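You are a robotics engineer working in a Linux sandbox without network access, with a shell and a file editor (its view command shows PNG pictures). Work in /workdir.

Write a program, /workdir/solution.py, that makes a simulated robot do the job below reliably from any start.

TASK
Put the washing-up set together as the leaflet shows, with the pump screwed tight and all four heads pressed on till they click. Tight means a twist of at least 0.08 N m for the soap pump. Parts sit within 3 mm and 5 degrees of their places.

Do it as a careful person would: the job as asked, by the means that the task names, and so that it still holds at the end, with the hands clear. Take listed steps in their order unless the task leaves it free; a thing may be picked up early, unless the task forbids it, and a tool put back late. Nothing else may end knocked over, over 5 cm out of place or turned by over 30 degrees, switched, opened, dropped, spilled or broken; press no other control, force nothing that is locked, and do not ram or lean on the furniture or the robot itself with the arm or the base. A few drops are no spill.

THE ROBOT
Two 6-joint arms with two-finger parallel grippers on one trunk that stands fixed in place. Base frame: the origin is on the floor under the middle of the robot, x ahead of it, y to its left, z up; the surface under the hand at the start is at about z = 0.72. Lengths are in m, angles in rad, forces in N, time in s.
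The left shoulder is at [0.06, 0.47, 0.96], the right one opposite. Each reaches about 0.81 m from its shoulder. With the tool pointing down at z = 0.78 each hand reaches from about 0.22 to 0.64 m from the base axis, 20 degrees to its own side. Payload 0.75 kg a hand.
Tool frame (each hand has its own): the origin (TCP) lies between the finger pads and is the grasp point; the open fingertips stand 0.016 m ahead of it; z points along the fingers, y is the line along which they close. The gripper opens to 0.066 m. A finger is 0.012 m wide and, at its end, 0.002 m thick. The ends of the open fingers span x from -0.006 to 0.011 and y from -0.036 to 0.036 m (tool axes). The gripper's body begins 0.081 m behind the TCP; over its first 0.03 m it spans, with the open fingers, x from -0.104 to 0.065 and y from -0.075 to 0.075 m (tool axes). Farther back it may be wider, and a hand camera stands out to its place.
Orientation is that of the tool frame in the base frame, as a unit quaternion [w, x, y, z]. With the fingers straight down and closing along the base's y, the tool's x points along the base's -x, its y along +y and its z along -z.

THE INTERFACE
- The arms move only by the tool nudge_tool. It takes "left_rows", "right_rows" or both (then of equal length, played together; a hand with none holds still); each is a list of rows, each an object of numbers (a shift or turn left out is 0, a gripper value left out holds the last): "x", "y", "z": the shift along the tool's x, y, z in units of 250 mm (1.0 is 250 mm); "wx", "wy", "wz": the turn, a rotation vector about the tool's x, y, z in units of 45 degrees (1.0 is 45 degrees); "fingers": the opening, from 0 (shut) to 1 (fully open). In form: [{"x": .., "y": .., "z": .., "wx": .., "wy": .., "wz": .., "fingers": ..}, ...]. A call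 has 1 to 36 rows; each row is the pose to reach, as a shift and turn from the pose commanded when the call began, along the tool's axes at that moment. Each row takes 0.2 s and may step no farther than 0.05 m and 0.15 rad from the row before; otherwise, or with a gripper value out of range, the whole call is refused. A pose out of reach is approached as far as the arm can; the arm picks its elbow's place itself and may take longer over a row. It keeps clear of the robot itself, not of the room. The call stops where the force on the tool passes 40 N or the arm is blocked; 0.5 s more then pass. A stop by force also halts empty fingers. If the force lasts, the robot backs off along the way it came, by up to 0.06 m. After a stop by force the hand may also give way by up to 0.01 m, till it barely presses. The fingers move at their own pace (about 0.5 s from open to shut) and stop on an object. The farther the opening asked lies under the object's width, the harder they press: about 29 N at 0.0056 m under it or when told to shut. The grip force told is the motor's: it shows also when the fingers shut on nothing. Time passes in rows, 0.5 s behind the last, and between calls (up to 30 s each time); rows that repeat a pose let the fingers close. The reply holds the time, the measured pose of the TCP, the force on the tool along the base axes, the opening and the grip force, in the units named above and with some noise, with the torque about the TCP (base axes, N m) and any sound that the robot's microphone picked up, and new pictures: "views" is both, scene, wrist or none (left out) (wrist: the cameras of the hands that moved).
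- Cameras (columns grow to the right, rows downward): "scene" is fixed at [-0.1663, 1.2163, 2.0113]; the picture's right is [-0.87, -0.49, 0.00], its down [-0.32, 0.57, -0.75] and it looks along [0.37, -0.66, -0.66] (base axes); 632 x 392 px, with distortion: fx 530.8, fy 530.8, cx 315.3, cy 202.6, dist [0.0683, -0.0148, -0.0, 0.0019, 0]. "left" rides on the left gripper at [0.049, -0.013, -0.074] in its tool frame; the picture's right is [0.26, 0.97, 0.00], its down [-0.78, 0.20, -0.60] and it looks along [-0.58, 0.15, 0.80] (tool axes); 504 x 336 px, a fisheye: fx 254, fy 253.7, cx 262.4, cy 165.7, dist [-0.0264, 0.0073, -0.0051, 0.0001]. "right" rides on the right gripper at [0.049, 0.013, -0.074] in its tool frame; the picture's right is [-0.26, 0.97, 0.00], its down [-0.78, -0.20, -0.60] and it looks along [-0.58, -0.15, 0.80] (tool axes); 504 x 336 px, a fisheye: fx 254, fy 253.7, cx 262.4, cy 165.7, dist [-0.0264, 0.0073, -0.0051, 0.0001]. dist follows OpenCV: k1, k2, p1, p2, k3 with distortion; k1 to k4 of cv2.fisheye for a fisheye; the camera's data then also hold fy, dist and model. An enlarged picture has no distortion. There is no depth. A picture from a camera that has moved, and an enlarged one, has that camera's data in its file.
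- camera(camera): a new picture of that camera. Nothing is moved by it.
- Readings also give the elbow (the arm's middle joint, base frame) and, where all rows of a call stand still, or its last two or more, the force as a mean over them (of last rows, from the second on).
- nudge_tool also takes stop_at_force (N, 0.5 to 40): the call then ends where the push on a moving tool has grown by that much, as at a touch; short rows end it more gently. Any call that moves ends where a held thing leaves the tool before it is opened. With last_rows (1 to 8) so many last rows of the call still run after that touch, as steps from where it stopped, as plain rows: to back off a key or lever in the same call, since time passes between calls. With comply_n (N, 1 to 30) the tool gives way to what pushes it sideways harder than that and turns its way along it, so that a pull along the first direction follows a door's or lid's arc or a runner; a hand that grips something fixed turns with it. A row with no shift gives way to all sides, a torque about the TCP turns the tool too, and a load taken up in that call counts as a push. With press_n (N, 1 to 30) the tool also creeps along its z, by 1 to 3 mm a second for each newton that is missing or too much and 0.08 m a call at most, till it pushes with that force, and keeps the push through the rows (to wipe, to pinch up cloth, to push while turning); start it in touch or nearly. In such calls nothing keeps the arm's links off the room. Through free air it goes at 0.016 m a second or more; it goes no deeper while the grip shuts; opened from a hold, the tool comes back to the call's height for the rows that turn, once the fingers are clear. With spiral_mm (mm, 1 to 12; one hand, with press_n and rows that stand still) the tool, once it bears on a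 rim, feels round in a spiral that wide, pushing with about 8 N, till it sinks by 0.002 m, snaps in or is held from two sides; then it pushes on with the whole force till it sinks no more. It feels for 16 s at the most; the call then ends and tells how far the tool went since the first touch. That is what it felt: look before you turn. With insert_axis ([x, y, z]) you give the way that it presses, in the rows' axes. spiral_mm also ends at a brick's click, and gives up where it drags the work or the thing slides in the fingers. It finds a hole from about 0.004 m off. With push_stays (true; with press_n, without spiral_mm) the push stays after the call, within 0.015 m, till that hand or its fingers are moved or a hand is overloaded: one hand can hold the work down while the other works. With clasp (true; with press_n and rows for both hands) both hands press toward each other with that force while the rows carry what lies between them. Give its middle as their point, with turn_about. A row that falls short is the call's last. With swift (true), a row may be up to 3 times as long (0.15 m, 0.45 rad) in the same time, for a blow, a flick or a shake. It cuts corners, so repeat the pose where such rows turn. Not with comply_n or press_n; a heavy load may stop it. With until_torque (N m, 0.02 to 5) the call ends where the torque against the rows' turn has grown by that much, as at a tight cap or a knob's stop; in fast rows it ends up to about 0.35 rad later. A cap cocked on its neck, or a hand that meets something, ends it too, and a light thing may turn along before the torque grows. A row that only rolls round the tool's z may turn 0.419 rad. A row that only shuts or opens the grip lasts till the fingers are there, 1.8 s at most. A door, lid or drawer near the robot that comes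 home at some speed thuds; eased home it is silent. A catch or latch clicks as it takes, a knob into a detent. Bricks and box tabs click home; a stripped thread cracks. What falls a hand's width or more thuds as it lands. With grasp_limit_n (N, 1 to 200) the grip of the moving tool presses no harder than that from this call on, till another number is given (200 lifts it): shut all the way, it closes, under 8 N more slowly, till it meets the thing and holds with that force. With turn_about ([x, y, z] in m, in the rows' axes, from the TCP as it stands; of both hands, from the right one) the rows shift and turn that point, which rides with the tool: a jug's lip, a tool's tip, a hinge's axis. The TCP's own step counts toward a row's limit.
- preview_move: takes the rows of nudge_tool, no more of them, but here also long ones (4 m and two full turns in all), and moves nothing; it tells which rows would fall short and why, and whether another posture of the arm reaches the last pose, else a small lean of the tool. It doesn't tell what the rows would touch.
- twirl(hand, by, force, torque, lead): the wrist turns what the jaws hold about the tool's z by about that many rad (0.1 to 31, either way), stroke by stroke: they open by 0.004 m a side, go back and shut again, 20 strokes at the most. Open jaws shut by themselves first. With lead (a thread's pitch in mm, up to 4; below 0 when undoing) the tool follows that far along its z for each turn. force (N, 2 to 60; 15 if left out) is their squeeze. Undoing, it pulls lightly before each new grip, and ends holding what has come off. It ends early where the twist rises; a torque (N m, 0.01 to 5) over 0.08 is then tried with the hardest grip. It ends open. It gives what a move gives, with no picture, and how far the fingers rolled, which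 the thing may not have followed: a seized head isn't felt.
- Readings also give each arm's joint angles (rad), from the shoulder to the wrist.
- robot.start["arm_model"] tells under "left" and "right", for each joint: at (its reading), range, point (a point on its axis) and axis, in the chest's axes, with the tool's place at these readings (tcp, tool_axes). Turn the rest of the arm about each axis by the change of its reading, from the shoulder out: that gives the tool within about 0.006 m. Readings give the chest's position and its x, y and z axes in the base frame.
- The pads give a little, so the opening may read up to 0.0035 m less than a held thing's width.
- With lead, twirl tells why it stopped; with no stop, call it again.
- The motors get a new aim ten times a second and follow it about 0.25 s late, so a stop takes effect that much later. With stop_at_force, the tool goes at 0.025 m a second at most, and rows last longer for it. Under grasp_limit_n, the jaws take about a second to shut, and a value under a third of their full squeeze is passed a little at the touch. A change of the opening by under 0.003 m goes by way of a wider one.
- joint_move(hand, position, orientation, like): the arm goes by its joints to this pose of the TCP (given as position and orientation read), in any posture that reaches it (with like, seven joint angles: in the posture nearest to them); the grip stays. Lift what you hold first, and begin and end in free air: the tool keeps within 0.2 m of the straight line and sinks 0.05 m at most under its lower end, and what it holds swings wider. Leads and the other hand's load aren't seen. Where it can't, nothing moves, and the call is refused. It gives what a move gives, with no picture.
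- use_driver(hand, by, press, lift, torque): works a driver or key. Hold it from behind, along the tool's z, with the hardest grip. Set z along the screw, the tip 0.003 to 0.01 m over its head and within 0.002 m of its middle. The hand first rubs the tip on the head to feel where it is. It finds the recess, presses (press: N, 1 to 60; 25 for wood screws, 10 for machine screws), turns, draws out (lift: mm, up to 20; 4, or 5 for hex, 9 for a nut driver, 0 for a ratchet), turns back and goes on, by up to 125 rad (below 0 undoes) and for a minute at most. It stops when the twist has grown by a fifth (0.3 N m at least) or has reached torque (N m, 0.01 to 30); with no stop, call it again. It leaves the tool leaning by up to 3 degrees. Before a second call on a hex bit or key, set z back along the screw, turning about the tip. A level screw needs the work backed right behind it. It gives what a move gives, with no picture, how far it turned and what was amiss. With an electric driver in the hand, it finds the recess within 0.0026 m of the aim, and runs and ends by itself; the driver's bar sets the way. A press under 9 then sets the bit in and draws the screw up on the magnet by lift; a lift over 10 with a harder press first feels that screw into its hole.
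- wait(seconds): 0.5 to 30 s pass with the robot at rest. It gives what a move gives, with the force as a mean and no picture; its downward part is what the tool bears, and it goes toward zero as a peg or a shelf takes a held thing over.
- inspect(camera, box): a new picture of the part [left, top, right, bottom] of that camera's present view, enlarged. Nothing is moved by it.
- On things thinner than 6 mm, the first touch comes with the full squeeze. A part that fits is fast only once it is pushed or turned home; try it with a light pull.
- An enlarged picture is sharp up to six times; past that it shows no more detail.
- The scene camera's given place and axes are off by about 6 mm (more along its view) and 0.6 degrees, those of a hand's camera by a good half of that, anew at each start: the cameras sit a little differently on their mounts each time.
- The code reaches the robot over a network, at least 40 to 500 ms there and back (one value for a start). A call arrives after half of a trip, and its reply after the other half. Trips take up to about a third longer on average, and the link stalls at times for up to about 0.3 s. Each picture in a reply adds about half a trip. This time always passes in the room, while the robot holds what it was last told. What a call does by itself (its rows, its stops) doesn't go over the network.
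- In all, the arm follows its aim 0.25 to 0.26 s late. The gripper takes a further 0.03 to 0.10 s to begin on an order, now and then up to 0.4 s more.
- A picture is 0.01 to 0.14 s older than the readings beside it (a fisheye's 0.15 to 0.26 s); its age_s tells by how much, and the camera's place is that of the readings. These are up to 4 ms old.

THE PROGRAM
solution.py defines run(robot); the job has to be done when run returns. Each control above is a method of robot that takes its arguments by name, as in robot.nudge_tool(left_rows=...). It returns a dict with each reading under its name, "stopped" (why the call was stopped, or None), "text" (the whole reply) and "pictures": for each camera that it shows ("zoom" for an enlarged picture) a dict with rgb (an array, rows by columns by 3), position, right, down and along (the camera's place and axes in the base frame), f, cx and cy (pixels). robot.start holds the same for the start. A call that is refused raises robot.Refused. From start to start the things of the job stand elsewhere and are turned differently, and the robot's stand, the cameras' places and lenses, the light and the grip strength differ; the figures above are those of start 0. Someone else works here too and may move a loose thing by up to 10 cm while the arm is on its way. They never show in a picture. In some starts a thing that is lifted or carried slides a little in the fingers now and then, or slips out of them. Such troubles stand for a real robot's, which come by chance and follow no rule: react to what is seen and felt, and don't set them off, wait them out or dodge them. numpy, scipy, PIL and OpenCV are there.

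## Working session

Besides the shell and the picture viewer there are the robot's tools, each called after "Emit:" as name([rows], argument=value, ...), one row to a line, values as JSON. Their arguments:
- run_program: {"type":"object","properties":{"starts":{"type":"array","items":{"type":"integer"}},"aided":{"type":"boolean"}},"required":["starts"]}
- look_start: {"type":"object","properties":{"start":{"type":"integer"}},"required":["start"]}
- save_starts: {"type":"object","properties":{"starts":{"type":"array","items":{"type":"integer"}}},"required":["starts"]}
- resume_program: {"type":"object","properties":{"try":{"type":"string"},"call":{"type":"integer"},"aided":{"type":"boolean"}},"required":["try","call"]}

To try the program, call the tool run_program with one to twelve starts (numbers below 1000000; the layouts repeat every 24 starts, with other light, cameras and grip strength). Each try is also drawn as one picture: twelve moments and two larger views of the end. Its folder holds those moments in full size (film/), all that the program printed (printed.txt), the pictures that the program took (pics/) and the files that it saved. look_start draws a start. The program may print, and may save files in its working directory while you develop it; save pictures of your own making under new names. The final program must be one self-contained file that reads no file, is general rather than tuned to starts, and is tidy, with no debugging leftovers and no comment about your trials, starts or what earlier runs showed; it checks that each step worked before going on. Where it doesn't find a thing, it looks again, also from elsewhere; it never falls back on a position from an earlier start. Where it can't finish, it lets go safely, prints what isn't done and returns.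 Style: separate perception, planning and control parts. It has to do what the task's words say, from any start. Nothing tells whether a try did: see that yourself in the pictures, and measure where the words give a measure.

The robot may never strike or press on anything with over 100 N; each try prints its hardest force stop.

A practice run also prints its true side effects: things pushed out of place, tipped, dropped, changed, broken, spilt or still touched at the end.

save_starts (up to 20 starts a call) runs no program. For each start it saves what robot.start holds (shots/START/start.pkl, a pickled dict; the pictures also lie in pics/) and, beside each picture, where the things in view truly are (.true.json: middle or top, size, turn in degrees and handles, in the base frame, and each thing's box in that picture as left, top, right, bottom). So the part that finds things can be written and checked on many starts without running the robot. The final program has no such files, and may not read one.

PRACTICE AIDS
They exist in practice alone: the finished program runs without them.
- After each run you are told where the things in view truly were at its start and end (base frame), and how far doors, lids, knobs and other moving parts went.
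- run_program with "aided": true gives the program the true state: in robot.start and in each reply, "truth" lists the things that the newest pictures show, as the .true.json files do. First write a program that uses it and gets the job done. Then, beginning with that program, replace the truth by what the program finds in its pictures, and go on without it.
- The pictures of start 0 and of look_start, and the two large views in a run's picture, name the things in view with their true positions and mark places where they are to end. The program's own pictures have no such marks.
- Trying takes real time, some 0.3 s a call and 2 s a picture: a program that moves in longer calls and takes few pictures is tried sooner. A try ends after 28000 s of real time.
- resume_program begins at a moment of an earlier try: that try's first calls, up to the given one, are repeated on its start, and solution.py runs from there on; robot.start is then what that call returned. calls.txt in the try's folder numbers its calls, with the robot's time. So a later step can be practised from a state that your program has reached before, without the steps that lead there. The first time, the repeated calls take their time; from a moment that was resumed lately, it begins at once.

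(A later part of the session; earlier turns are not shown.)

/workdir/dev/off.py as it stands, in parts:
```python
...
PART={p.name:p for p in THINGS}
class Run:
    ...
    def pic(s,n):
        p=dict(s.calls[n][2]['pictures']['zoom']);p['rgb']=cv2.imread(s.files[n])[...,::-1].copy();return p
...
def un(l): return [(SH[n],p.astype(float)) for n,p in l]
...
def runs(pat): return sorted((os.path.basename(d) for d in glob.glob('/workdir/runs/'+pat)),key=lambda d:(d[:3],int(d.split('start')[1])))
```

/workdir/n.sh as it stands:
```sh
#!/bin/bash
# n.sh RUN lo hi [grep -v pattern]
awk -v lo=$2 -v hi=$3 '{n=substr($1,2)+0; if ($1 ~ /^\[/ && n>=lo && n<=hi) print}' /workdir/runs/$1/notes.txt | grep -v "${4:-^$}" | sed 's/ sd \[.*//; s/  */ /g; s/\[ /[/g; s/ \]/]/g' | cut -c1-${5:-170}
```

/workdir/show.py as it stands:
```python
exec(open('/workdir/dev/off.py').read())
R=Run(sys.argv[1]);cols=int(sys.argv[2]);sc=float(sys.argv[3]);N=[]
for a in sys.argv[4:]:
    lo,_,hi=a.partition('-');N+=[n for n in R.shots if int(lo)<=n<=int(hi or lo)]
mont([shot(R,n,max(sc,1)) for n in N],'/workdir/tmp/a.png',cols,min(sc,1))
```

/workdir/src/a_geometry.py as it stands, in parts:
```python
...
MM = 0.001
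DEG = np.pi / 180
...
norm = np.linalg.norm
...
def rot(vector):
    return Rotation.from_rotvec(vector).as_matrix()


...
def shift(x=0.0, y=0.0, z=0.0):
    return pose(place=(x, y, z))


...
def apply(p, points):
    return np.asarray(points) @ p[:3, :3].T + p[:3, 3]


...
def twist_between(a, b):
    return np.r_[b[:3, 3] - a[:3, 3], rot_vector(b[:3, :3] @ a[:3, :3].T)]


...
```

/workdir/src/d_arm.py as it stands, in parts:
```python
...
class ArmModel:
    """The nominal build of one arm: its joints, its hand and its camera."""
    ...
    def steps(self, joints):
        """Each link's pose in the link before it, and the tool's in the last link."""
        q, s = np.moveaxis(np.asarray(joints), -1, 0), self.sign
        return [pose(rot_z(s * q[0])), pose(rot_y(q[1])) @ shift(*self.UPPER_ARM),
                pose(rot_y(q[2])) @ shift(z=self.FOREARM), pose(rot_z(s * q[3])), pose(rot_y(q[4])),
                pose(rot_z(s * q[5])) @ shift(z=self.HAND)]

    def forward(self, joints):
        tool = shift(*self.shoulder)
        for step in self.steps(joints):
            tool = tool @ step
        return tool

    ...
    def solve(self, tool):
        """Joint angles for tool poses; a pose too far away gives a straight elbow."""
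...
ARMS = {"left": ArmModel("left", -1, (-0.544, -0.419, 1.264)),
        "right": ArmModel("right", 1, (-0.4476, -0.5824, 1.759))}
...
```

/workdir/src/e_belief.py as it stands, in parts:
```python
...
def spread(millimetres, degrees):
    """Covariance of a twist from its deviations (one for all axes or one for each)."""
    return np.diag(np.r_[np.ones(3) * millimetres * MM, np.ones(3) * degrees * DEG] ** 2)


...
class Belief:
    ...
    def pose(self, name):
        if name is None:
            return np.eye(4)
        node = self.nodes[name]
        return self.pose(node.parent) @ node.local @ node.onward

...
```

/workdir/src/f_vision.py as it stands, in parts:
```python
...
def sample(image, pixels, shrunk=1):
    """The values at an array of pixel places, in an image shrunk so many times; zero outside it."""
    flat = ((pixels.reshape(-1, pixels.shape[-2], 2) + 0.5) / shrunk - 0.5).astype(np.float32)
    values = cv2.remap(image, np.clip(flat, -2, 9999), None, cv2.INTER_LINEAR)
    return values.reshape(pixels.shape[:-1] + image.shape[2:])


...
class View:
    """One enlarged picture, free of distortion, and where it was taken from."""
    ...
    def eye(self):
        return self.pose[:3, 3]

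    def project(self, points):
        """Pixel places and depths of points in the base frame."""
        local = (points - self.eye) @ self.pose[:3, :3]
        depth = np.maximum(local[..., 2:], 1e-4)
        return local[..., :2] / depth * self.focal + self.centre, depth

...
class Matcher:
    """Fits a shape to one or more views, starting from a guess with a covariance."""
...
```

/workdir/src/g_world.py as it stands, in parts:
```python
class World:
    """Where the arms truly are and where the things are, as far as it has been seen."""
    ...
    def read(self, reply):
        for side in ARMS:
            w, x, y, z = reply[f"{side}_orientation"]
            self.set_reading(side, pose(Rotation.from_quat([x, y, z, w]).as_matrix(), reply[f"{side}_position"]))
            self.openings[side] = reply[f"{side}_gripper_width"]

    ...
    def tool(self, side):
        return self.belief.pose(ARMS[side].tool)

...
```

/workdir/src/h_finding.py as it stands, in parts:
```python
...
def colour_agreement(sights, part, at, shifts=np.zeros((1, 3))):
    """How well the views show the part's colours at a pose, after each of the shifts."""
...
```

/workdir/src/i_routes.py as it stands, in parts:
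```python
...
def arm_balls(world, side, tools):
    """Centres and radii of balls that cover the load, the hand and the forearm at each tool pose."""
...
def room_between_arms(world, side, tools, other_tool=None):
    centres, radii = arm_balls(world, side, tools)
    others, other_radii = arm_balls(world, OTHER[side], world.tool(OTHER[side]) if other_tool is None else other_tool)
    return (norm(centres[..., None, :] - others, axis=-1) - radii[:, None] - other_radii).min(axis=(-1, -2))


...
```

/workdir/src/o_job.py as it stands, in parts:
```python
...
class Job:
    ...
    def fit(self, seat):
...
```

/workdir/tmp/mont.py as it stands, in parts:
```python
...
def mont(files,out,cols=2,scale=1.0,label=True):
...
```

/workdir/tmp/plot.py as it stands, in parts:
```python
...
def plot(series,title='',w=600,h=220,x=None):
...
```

View /workdir/runs/019_start3/film.png

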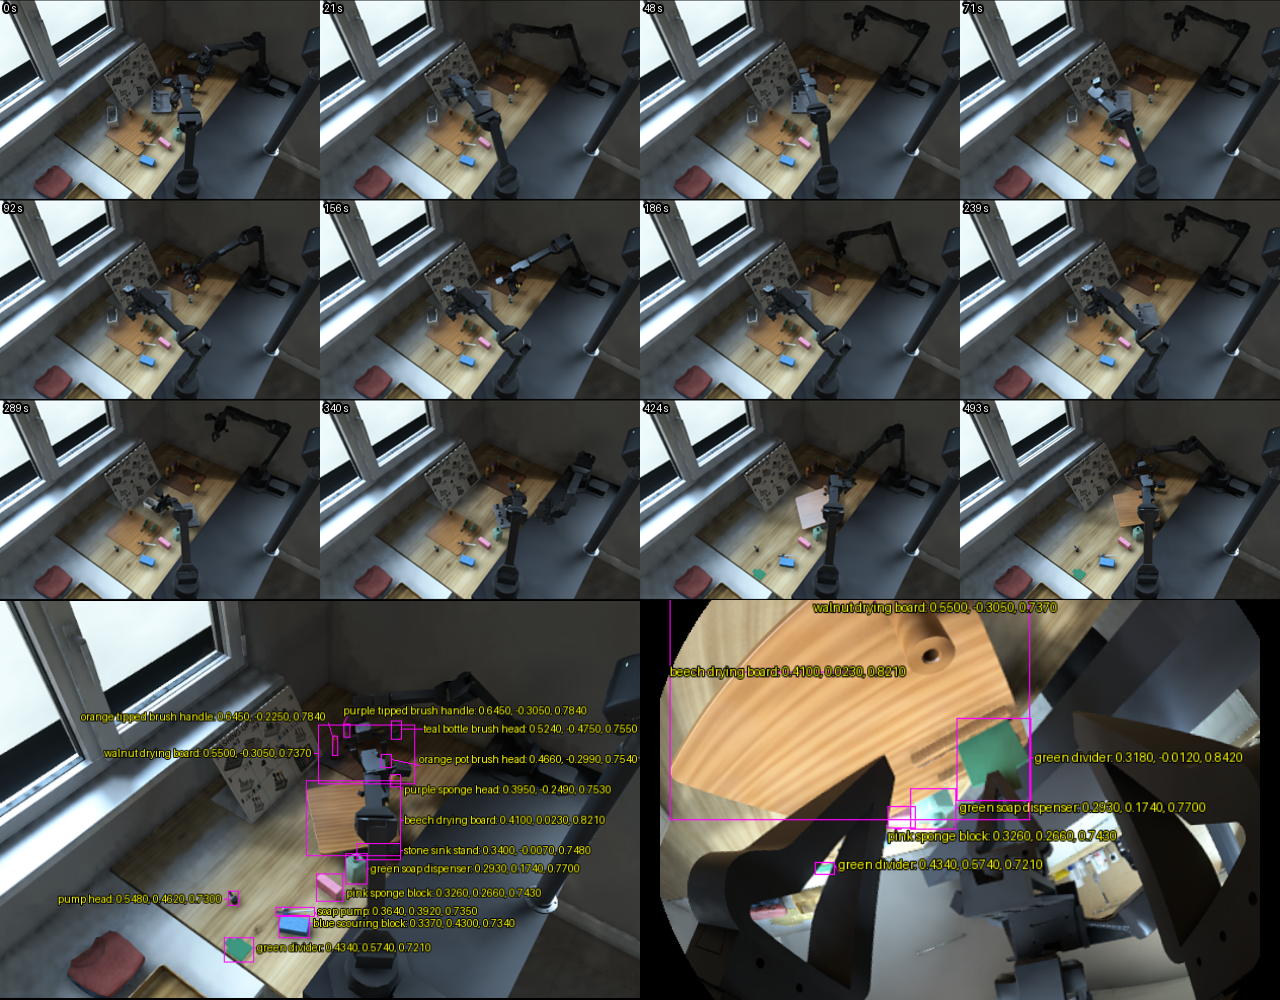

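```bash
cd /workdir && ./n.sh 019_start2 241 241 "" 400; ./n.sh 019_start4 76 79; ./n.sh 019_start2 162 196; python show.py 019_start2 5 0.55 141 165-196 239 240
```

```text
[241] TEXT nudge_tool None ['right hand out of reach, approached as far as the arm can: row 1 (row 1: the arm would meet the other arm; short by 0.033 m and 0.07 rad)']
[241] TROUBLE a move ended early: out of reach
[241] STATE dispenser cpu 76 real 428
[76] line r miss [-1.42 -2.87 -3.23] [0. 0.3 -0.2] z 831.79 F [2.0, 1.2, 3.9]
[77] line r miss [3.31 0.75 8.04] [0.3 -0.4 -0.] z 820.5 F [14.0, 14.5, -3.1]
[78] line r miss [0.91 1.6 2.64] [0.1 -0.3 0.1] z 825.92 F [0.8, 1.7, -6.8]
[79] line r miss [-3.17 -2.33 -8.9] [-0.8 0.9 0.] z 825.01 F [-1.1, -1.1, 3.6]
[79] TROUBLE the fingers met something on their way to the pink block
[162] line l miss [2.1 -1.41 5.16] [-0.2 -0.6 0.] z 823.67 F [1.1, -0.5, -8.0]
[163] line l miss [-1.09 -0.56 0.05] [-0.2 -0.1 -0.5] z 848.77 F [-0.4, 0.4, -7.4]
[164] see l divider 1 q 0.78 sur 0.8 d [0.26 -0.35 -0.12 0.28 0.05 -0.04]
[166] see l divider 1 q 0.77 sur 0.67 d [0.19 -0.2 -0.43 -0.16 0.13 0.09]
[168] see r holder q 0.7 sur 2.91 d [0.2 -0.54 -1.29 -0.35 -0.53 0.17]
[168] see r divider 1 q 0.66 sur 5.23 d [-1.25 1.32 1.32 0.22 -0.59 -0.38]
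[170] see r holder q 0.75 sur 3.16 d [0.46 1.02 0.09 0.23 0.22 -0.17]
[170] see r divider 1 q 0.72 sur 3.49 d [0.07 0.67 -0.5 0.2 0.13 0.65]
[171] line l miss [-1.02 0.24 2.81] [-0.2 -0.1 0.4] z 886.09 F [-7.8, 14.3, -0.5]
[172] line l miss [-1.45 0.83 -2.5] [0.3 -0.1 -0.3] z 880.39 F [0.8, -2.7, 3.6]
[173] line l miss [0.35 -0.73 0.53] [-0.2 -0. -0.2] z 874.86 F [3.4, -7.5, 0.7]
[173] lower to 64.0 True h 60.97 lat [0.34 -1.06]
[174] line l miss [0.05 -1.28 1.74] [-0.4 -0. -0.1] z 875.15 F [-2.3, 6.7, -3.2]
[175] line l miss [0.74 1.52 -1.3] [0.1 -0. 0.4] z 878.19 F [-2.6, 3.6, -3.2]
[176] line l miss [-1.12 1.27 -1.7] [0.4 0.2 -0.1] z 878.59 F [4.6, -10.0, -0.8]
[177] line l miss [-0.04 -1.22 1.33] [-0.2 -0.1 -0.2] z 875.56 F [4.7, -11.6, -1.3]
[178] line l miss [-0.52 -0.95 0.84] [-0.3 0.2 0.1] z 876.04 F [1.4, -2.9, -1.1]
[179] line l miss [0.37 1.53 -2.9] [0.2 -0.2 -0.1] z 879.79 F [-3.6, 7.8, -3.6]
[180] line l miss [0.63 -0.25 2.62] [0.1 -0.1 -0.1] z 874.16 F [5.8, -13.7, -0.2]
[181] line l miss [0.42 -0.56 -2.3] [-0. -0. 0.3] z 873.46 F [-1.7, 1.4, 3.0]
[182] line l miss [0.02 -0.12 -2.3] [0.2 -0.1 -0.1] z 870.96 F [-6.1, 13.3, 0.8]
[183] line l miss [-1.1 0.77 -2.07] [0.2 0.5 -0.] z 870.94 F [-0.4, 2.6, 2.6]
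[184] line l miss [0.39 -0.28 -0.21] [-0.3 -0.4 0.2] z 867.05 F [-6.2, 15.1, -0.7]
[184] lower to 55.0 True h 53.17 lat [0.77 -0.7]
[185] line l miss [-0.3 0.4 -1.78] [0. -0. 0.1] z 856.84 F [1.1, -2.7, 3.7]
[186] line l miss [0.06 -0.48 -0.27] [-0.1 0.1 -0.1] z 845.1 F [0.5, -1.8, 3.8]
[187] line l miss [-0.05 -0.02 0.71] [0. 0.1 0.1] z 832.39 F [0.3, -2.7, 3.8]
[188] line l miss [-0.36 0.4 0.22] [0. 0.1 0.1] z 820.18 F [0.7, -1.6, 3.7]
[189] line l miss [0.29 -0.4 0.32] [-0.1 -0.1 -0.1] z 817.57 F [0.1, -2.0, 3.9]
[189] lower to 4.0 True h 3.68 lat [0.44 -0.52]
[190] line l miss [-0.45 0.97 -0.61] [0.2 -0. 0.] z 815.18 F [2.8, -8.0, 8.1]
[191] line l miss [-0.49 0.93 -2.99] [0.1 0.2 0.1] z 815.17 F [2.6, -5.6, 8.5]
[192] line l miss [-0.62 1.05 -5.5] [0.3 0.3 0.1] z 815.17 F [0.4, -3.1, 11.3]
[192] lower to -6.0 False h 1.28 lat [-0.99 1.35]
[193] grip left 11.0 -> 11.1 0.0
[194] line l miss [0.98 -4.2 7.81] [-0.7 -0.7 -0.4] z 839.25 F [7.4, -16.0, -3.9]
[195] see r holder q 0.69 sur 7.14 d [0.36 0.93 -0.23 0.1 0.04 -0.13]
[195] see r divider 1 q 0.7 sur 1.55 d [-0.35 1.36 -1.23 -0.38 0.65 -0.11]
[196] see l holder q 0.73 sur 2.78 d [0.26 0.67 -0.31 0.16 0.03 -0.13]
[196] see l divider 1 q 0.74 sur 6.25 d [-1.87 -0.26 1.86 0.54 -0.46 -0.09]
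[196] FITTED divider 1 [-0.7 1.4 2.3] [-0.3 0.2 -0.2]
[196] STATE divider 2 cpu 70 real 364
```

View /workdir/tmp/a.png

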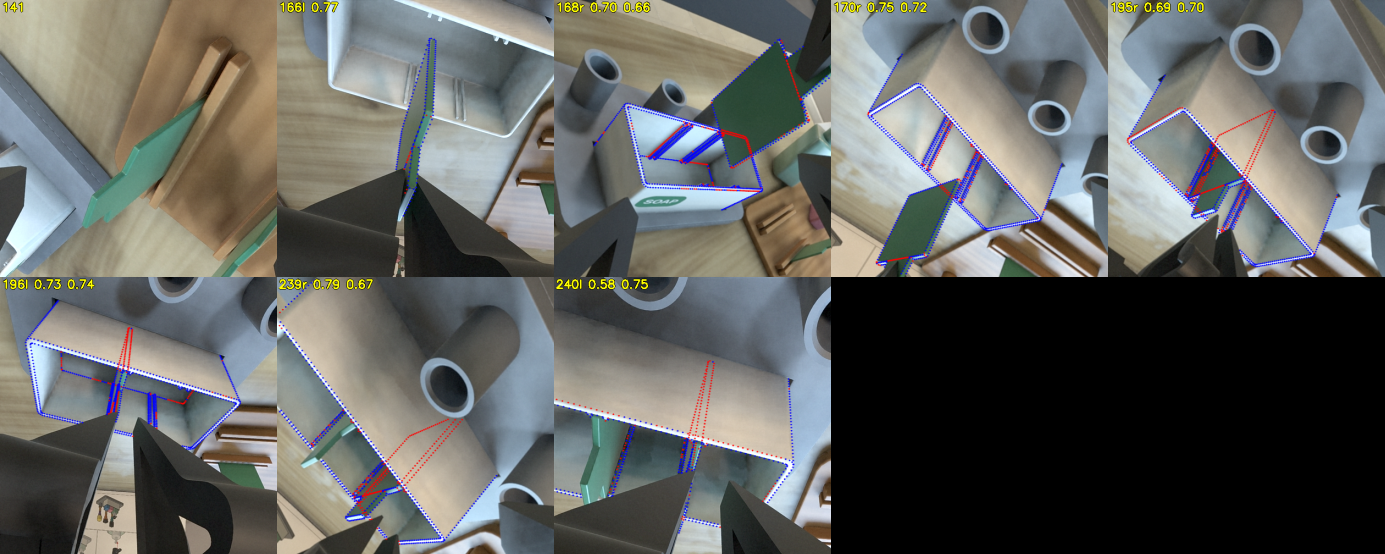

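```bash
cd /workdir && cat tmp/plot.py | head -20; cat > dev/c1.py <<'EOF'
exec(open('/workdir/dev/off.py').read())
def series(name,side):
    R=Run(name);w=World(R.calls[0][2]);arm=ARMS[side];A=w.readings[side];out=[]
    for n,(nm,kw,r) in R.calls.items():
        if nm!='nudge_tool' or side+'_rows' not in kw: continue
        rows=[A@pose(rot(np.array([x['wx'],x['wy'],x['wz']])*np.pi/4),np.array([x['x'],x['y'],x['z']])*.25) for x in kw[side+'_rows']]
        q0=w.joints[side];a0=arm.solve(A);w.read(r);A=rows[-1]
        if r['stopped'] or 'out of reach' in r['text']: break
        out.append(dict(n=n,aims=np.vstack([a0,arm.solve(np.array(rows))]),q=w.joints[side],q0=q0,F=r[side+'_wrist_force'],M=r[side+'_moment']))
    return out
if __name__=='__main__':
  for name in runs('019*'):
    for side in ARMS:
        S=series(name,side);E=np.array([s['aims'][-1]-s['q'] for s in S])/DEG;dq=np.array([s['q']-s['q0'] for s in S])/DEG;short=np.array([len(s['aims'])<5 for s in S])
        print(name,side,' | '.join(f"{np.median(E[short&(dq[:,j]>.15),j]):5.2f} {np.median(E[short&(dq[:,j]<-.15),j]):5.2f} s{np.std(E[short&(dq[:,j]>.15),j]):.2f}" for j in range(6)))
  for s in series('019_start4','right'):
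    if 74<s['n']<98: print(s['n'],len(s['aims'])-1,'da',((s['aims'][-1]-s['aims'][0])/DEG)[[0,1,2,4]],'dq',((s['q']-s['q0'])/DEG)[[0,1,2,4]],'e',((s['aims'][-1]-s['q'])/DEG)[[0,1,2,4]],s['q'][1:3])
EOF
python dev/c1.py 2>/dev/null
```

```text
import cv2,numpy as np
COL=[(200,0,0),(0,0,220),(0,150,0),(0,140,220),(180,0,180),(120,120,0)]
def plot(series,title='',w=600,h=220,x=None):
    im=np.full((h,w,3),255,np.uint8);S=[np.asarray(s,float) for s in series];lo=min(np.nanmin(s) for s in S);hi=max(np.nanmax(s) for s in S)+1e-9
    Y=lambda v:(h-15-(v-lo)/(hi-lo)*(h-30))
    if lo<0<hi: cv2.line(im,(0,int(Y(0))),(w,int(Y(0))),(200,200,200))
    for s,c in zip(S,COL):
        xx=np.arange(len(s)) if x is None else np.asarray(x);X=45+(xx-xx.min())/(xx.max()-xx.min()+1e-12)*(w-55)
        p=np.c_[X,Y(s)].round().astype(np.int32);cv2.polylines(im,[p],False,c,1,cv2.LINE_AA)
        for a in p: cv2.circle(im,tuple(a),1,c,-1)
    cv2.putText(im,f'{hi:.3g}',(0,15),0,.4,0);cv2.putText(im,f'{lo:.3g}',(0,h-10),0,.4,0);cv2.putText(im,title,(w//2,12),0,.45,0);cv2.rectangle(im,(0,0),(w-1,h-1),0)
    return im
019_start0 left -0.06 -0.08 s0.00 |  0.25   nan s0.30 |  0.46 -0.04 s0.21 |  0.67  0.26 s0.58 | -0.28 -0.47 s0.12 | -0.17 -0.26 s0.40
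019_start0 right  0.14 -0.08 s0.00 |  0.32   nan s0.04 |  0.32   nan s0.10 |  0.17   nan s0.05 |   nan -0.26 snan |  0.09  0.02 s0.00
019_start2 left  0.07 -0.13 s0.10 |  0.40 -1.08 s0.26 |  0.50 -0.08 s0.38 |  0.01  0.01 s0.35 | -0.18 -0.38 s0.50 |  0.14  0.02 s0.31
019_start2 right  0.22   nan s1.19 |  0.13 -1.41 s0.09 |  0.51  0.16 s0.37 |  0.49  0.62 s0.09 |   nan -0.42 snan | -0.18  0.07 s0.04
019_start3 left  0.13 -0.09 s0.17 |  0.27 -1.29 s0.87 |  0.77 -0.02 s0.68 | -0.18 -0.51 s0.35 |  0.03 -0.37 s0.47 |  0.11  0.10 s0.50
019_start3 right  0.00 -0.12 s0.08 |  0.29 -1.47 s0.37 |  0.38 -0.42 s0.20 | -0.48 -1.30 s0.39 |  0.09 -0.28 s0.06 |  0.55  0.22 s0.43
019_start4 left -0.01 -0.15 s0.35 |  0.01 -1.68 s0.26 |  0.90 -0.07 s0.42 | -0.75 -0.63 s0.56 | -0.16 -0.67 s0.31 |  0.31  0.11 s0.55
019_start4 right  0.16 -0.13 s0.13 |  0.16 -1.77 s0.51 |  0.59  0.66 s0.48 |  0.10  0.09 s0.21 | -0.42 -0.70 s0.30 | -0.02 -0.09 s0.29
76 1 da [ 0.58  0.57  1.54 -2.51] dq [ 0.6   0.93  0.21 -1.72] e [ 0.05 -0.52  2.2  -1.69] [0.84 1.01]
77 1 da [-0.34 -1.45  1.33 -0.79] dq [-0.01  0.02  2.23 -1.58] e [-0.28 -2.    1.3  -0.9 ] [0.84 1.05]
78 1 da [-0.17 -0.37 -1.41  1.06] dq [-0.28 -0.38 -0.35  0.51] e [-0.18 -1.99  0.24 -0.34] [0.83 1.04]
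79 1 da [ 0.28  2.05  0.65 -1.61] dq [ 0.07  0.09 -0.   -1.57] e [ 0.04 -0.03  0.9  -0.39] [0.83 1.04]
80 3 da [-0.13 -1.4  -0.4  -0.09] dq [-0.06  0.24 -0.33  0.43] e [-0.03 -1.67  0.82 -0.9 ] [0.84 1.04]
81 4 da [-0.19 -2.96 -3.26  5.89] dq [-0.06 -2.86 -2.51  5.25] e [-0.16 -1.77  0.06 -0.27] [0.79 1.  ]
82 7 da [12.83 -7.1  15.11 -6.04] dq [12.64 -7.28 14.49 -5.8 ] e [ 0.02 -1.59  0.68 -0.51] [0.66 1.25]
84 15 da [-35.5   14.93 -13.77  15.96] dq [-35.63  13.05 -12.99  15.5 ] e [ 0.15  0.28 -0.11 -0.05] [0.89 1.02]
86 10 da [ 23.41  -4.82   1.58 -13.12] dq [ 23.57  -4.7    0.9  -12.71] e [-0.01  0.16  0.56 -0.46] [0.81 1.04]
88 1 da [-0.4   1.05  0.78 -1.7 ] dq [-0.33  0.88  0.84 -1.84] e [-0.08  0.33  0.5  -0.32] [0.82 1.05]
89 1 da [ 0.25  1.14  0.58 -1.48] dq [ 0.01  1.39  0.11 -0.81] e [ 0.16  0.08  0.97 -1.  ] [0.85 1.05]
90 1 da [ 0.09  0.79  0.98 -2.23] dq [-0.01  0.88  0.7  -2.16] e [ 0.26 -0.01  1.25 -1.06] [0.86 1.07]
92 3 da [-0.  0.  0. -0.] dq [ 0.05  0.04  0.03 -0.06] e [ 0.21 -0.04  1.22 -1.01] [0.86 1.07]
93 3 da [-0.05 -2.7  -1.43  2.78] dq [-0.04 -0.77 -0.71  2.4 ] e [ 0.2  -1.97  0.49 -0.63] [0.85 1.05]
94 5 da [ 0.06 -2.31 -1.4   2.79] dq [ 0.01 -2.54 -0.91  2.52] e [ 0.25 -1.74 -0.   -0.36] [0.81 1.04]
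96 19 da [-45.44 -15.29  30.88 -14.37] dq [-45.22 -17.61  30.93 -14.56] e [ 0.03  0.58 -0.05 -0.16] [0.5  1.58]
```

```bash
cd /workdir && cat > dev/c2.py <<'EOF'
exec(open('/workdir/dev/c1.py').read().split("\nif __name__")[0])
def levers(side,q):
    arm=ARMS[side];T=shift(*arm.shoulder);P=[]
    for s in arm.steps(q): T=T@s;P.append(T)
    h=P[0][:3,0];r=lambda p:(p-arm.shoulder)@h
    el,wr,hand=r(P[1][:3,3]),r(P[2][:3,3]),r(apply(P[5],[0,0,-.1]))
    return el,wr-el,hand-wr
for name in runs('019*')+runs('017*')+runs('016*'):
    for side in ARMS:
        S=series(name,side);out=[]
        for j in range(6):
            X=[];Y=[]
            for s in S:
                a=s['aims'][:,j];d=np.diff(a);d=d[np.abs(d)>1e-5]
                if not len(d): continue
                sg=np.sign(d[-1]);k=len(d)
                while k and np.sign(d[k-1])==sg:k-=1
                run_=abs(d[k:].sum())/DEG;dq=(s['q'][j]-s['q0'][j])/DEG
                if not(run_>4 or k==0 and dq*sg>.25): continue
                l=levers(side,s['q']);load=[1,(l[0]+.55*l[1]+.35*l[2])/.35,(l[1]+.65*l[2])/.3,1,1,1][j]
                X.append([1,*l,sg,sg*(load-1)]);Y.append((a[-1]-s['q'][j])/DEG)
            X,Y=np.array(X),np.array(Y);w=np.ones(len(Y))
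            for it in range(10):
                c=np.linalg.solve(X.T@(X*w[:,None])+1e-4*np.eye(6),X.T@(w*Y));r=Y-X@c;w=1/(1+(r/.2)**2)
            out.append(f"{c[4]:.2f}"+(f"+{c[5]:.2f}" if j in(1,2) else '')+f" ({1.48*np.median(abs(r)):.2f})")
        print(name,side[0],' | '.join(out))
EOF
python dev/c2.py 2>&1 | tail -20
```

```text
019_start0 l -0.02 (0.15) | 0.75+0.18 (0.16) | 0.40+0.78 (0.23) | 0.21 (0.25) | 0.08 (0.14) | 0.19 (0.27)
019_start0 r 0.04 (0.20) | 0.73+0.52 (0.18) | 0.38+0.03 (0.20) | 0.06 (0.39) | 0.13 (0.18) | 0.19 (0.23)
019_start2 l -0.05 (0.17) | 0.80+0.38 (0.17) | 0.34+0.15 (0.38) | 0.10 (0.30) | 0.15 (0.20) | 0.07 (0.25)
019_start2 r -0.04 (0.16) | 0.76+1.03 (0.14) | 0.36+-0.15 (0.27) | -0.08 (0.29) | 0.18 (0.22) | 0.03 (0.20)
019_start3 l 0.00 (0.17) | 0.88+0.43 (0.35) | 0.31+-0.46 (0.44) | 0.25 (0.36) | 0.20 (0.28) | 0.07 (0.32)
019_start3 r 0.01 (0.16) | 0.85+0.14 (0.15) | 0.73+1.76 (0.31) | 0.12 (0.34) | 0.12 (0.32) | 0.29 (0.27)
019_start4 l 0.00 (0.16) | 0.79+0.33 (0.21) | 0.36+0.46 (0.40) | 0.20 (0.40) | 0.17 (0.31) | 0.15 (0.31)
019_start4 r -0.01 (0.17) | 0.80+0.62 (0.15) | 0.42+0.13 (0.26) | 0.07 (0.27) | 0.14 (0.31) | 0.06 (0.26)
017_start1 l 0.09 (0.17) | 0.72+0.40 (0.17) | 0.25+3.06 (0.24) | 0.15 (0.23) | 0.20 (0.23) | 0.10 (0.29)
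017_start1 r 0.08 (0.18) | 0.80+0.24 (0.21) | 0.45+-0.58 (0.31) | 0.03 (0.13) | 0.28 (0.25) | 0.10 (0.20)
017_start3 l 0.11 (0.23) | 1.05+0.66 (0.25) | 0.41+2.24 (0.40) | 0.06 (0.20) | 0.27 (0.27) | 0.14 (0.28)
017_start3 r 0.10 (0.19) | 0.94+0.61 (0.30) | 0.44+2.03 (0.37) | 0.03 (0.14) | 0.24 (0.26) | 0.08 (0.26)
016_start1 l 0.03 (0.02) | 1.08+3.53 (0.02) | 0.27+-0.34 (0.21) | 1.44 (0.14) | 0.17 (0.15) | -0.05 (0.14)
016_start1 r 0.04 (0.02) | 0.16+-1.27 (0.08) | -0.07+-2.73 (0.01) | 0.78 (0.11) | -0.20 (0.05) | -0.03 (0.02)
```

```bash
cd /workdir && cat > dev/c3.py <<'EOF'
exec(open('/workdir/dev/c1.py').read().split("\nif __name")[0])
def torques(side,s):
    arm=ARMS[side];T=arm.forward(s['q']+1e-5*np.eye(7,6));J=np.array([twist_between(T[6],t) for t in T[:6]])/1e-5
    return J@np.r_[s['F'],s['M']]
if __name__=='__main__':
  ims=[]
  for name,side in (('019_start4','right'),('019_start3','left')):
    S=series(name,side)[17:117];t=np.array([torques(side,s) for s in S]);E=np.array([s['aims'][-1]-s['q'] for s in S])/DEG;dq=np.array([s['q']-s['q0'] for s in S])/DEG
    for j in (0,1,2,4): ims.append(plot([E[:,j].clip(-2.5,2.5),(-t[:,j]/ArmModel.STIFFNESS[j]/DEG).clip(-2.5,2.5),dq[:,j].clip(-.3,.3)-2.5],f'{name} j{j}',800,200))
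  mont(ims,'/workdir/tmp/a.png',2)
EOF
python dev/c3.py
```

```text
(no output)
```

View /workdir/tmp/a.png

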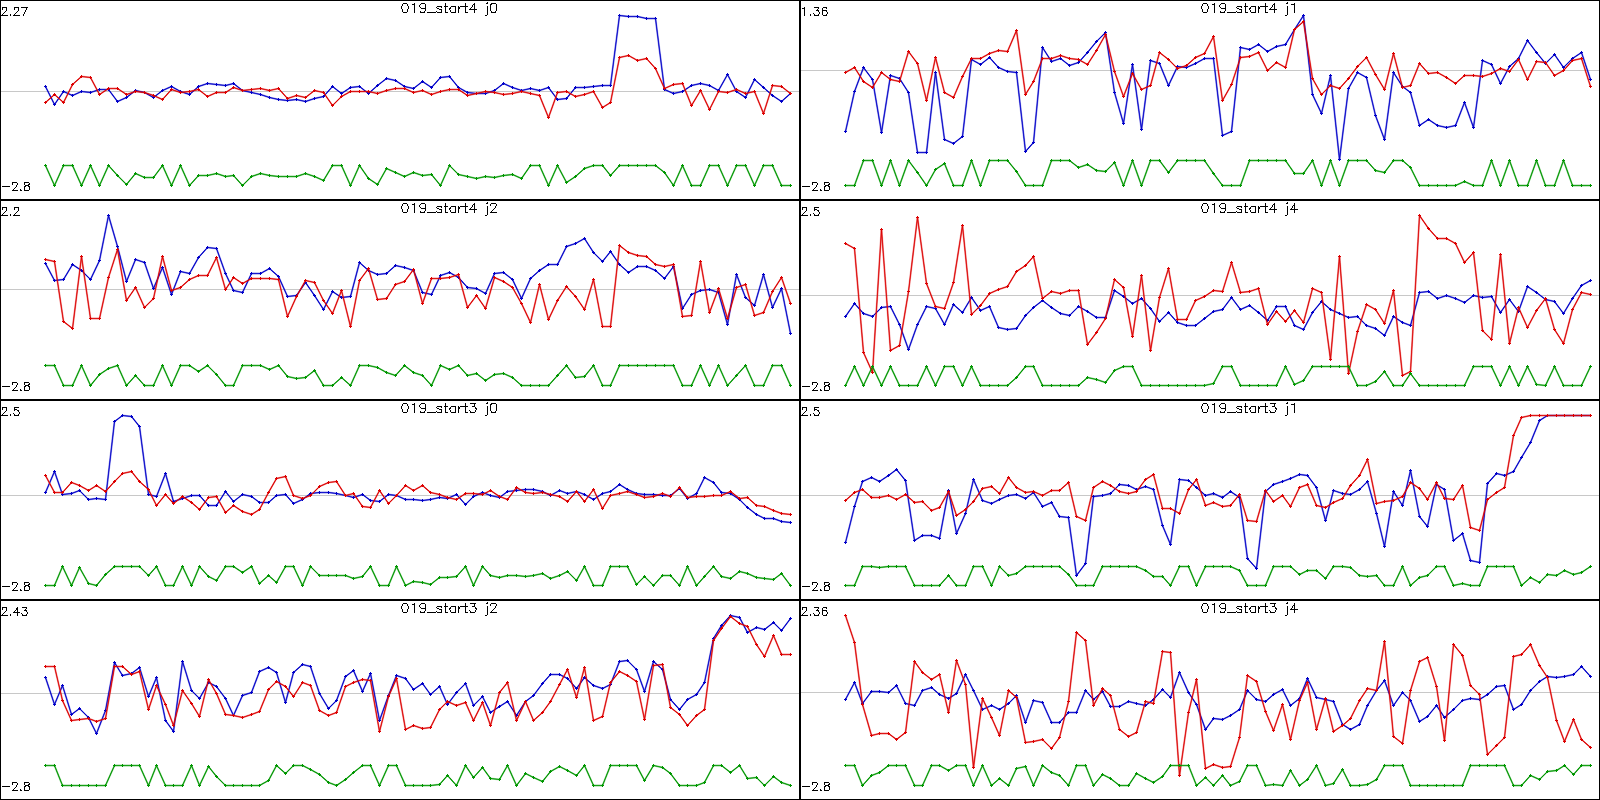

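```bash
cd /workdir && cat > tmp/t.py <<'EOF'
exec(open('/workdir/dev/off.py').read())
R=Run('019_start2');w=World(R.calls[0][2]);w.read(R.calls[238][2]);print(w.tool('left')[:3,2:].T,w.tool('right')[:3,2:].T,w.joints)
A=w.readings['right'];rows=np.array([A]+[A@pose(rot(np.array([x['wx'],x['wy'],x['wz']])*np.pi/4),np.array([x['x'],x['y'],x['z']])*.25) for x in R.calls[241][1]['right_rows']])
print(room_between_arms(w,'right',rows)/MM,rows[:4,:3,3])
c,r=arm_balls(w,'right',rows[1]);o,ro=arm_balls(w,'left',w.tool('left'));print(((norm(c[:,None]-o,axis=-1)-r[:,None]-ro)/MM).round().astype(int)[:9,:9])
w.read(R.calls[241][2]);print(w.joints)
# smallest accepted room in all runs
for name in runs('019*'):
    R=Run(name);w=World(R.calls[0][2]);m=[]
    for n,c in R.calls.items():
        if c[0]=='nudge_tool': w.read(c[2]);m.append(room_between_arms(w,'left',w.tool('left')))
    print(name,np.sort(m)[:8]/MM)
R=Run('019_start0')
for e in R.L:
    if e[0]=='find' and e[1] in(93,144,156):
        part=PART[e[2]];V=[View(R.pic(n),p,un(h)) for n,p,h in e[4]];B=[b for b in un(e[5]) if b[0] is not part.shape];P=e[3][0]
        print(e[1],e[3][1],Matcher(V,part.shape,P,spread(1,1),B).fit().quality,[Matcher([v],part.shape,P,spread(1,1),B).fit().quality for v in V],colour_agreement([(v,B) for v in V],part,P),[sample(v.looks,v.project(apply(P,part.shape.middle)[None])[0],3) for v in V])
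EOF
python tmp/t.py
```

```text
[[ 0.4  -0.09 -0.91]
 [ 0.33  0.01  0.84]] [[ 0.79 -0.2  -0.58]
 [ 0.2   0.01  0.9 ]] {'left': array([ 1.17,  0.63,  1.47, -0.46,  0.84,  1.21]), 'right': array([ 1.6 ,  0.74,  1.26, -0.9 ,  1.54,  0.99])}
[-18.01 -30.7  -40.51 -41.82 -16.73  14.76  16.38  30.93  54.07  72.08  93.41 119.82 148.79 178.79 208.89 236.82 263.23 289.83 316.17 341.   341.  ] [[0.2  0.01 0.9 ]
 [0.2  0.01 0.95]
 [0.2  0.01 0.99]
 [0.2  0.01 1.03]]
[[ 84  28  54  29   2  67 -15 -14 244]
 [113  57  76  56  29  86   7 -20 203]
 [176 125 137 136  92 169  86  62 212]
 [187 129 149 115 110 131  68  15 226]
 [187 134 162 125 107 168  91  62 252]
 [197 138 131 150 116 142  76  17 116]
 [200 144 156 142 116 164  89  41 174]
 [265 209 218 206 180 224 152  98 156]
 [400 349 392 315 345 336 302 256 406]]
{'left': array([ 1.17,  0.63,  1.47, -0.47,  0.84,  1.21]), 'right': array([ 1.6 ,  0.74,  1.26, -0.9 ,  1.54,  0.99])}
019_start0 [26.03 28.19 28.25 28.31 28.43 28.5  28.66 28.86]
019_start2 [-18.72 -18.66 -18.01 -15.36 -13.   -12.77 -12.56 -12.54]
019_start3 [11.68 20.78 21.17 22.27 22.72 24.42 30.77 43.81]
019_start4 [27.23 27.89 28.45 28.76 29.05 29.51 29.6  29.76]
93 0.414902290368886 0.644168636706169 [np.float64(0.7764482477956814), np.float64(0.6992132750740313)] [0.25] [array([[-0.14, -0.11,  0.04, -5.15]], dtype=float32), array([[-0.17, -0.11,  0.02, -3.67]], dtype=float32)]
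144 0.407321938608334 0.6181150671431005 [np.float64(0.6081070556747016), np.float64(0.6725285301961231)] [0.29] [array([[-0.14, -0.79,  0.  , -5.1 ]], dtype=float32), array([[-0.26, -0.61,  0.56, -4.91]], dtype=float32)]
156 0.35237782514237403 0.5571213865738884 [np.float64(0.6155895391396391), np.float64(0.5450797598543926)] [0.25] [array([[ 0.03, -0.52, -0.07, -4.85]], dtype=float32), array([[-0.13, -0.82, -0.03, -5.16]], dtype=float32)]
```

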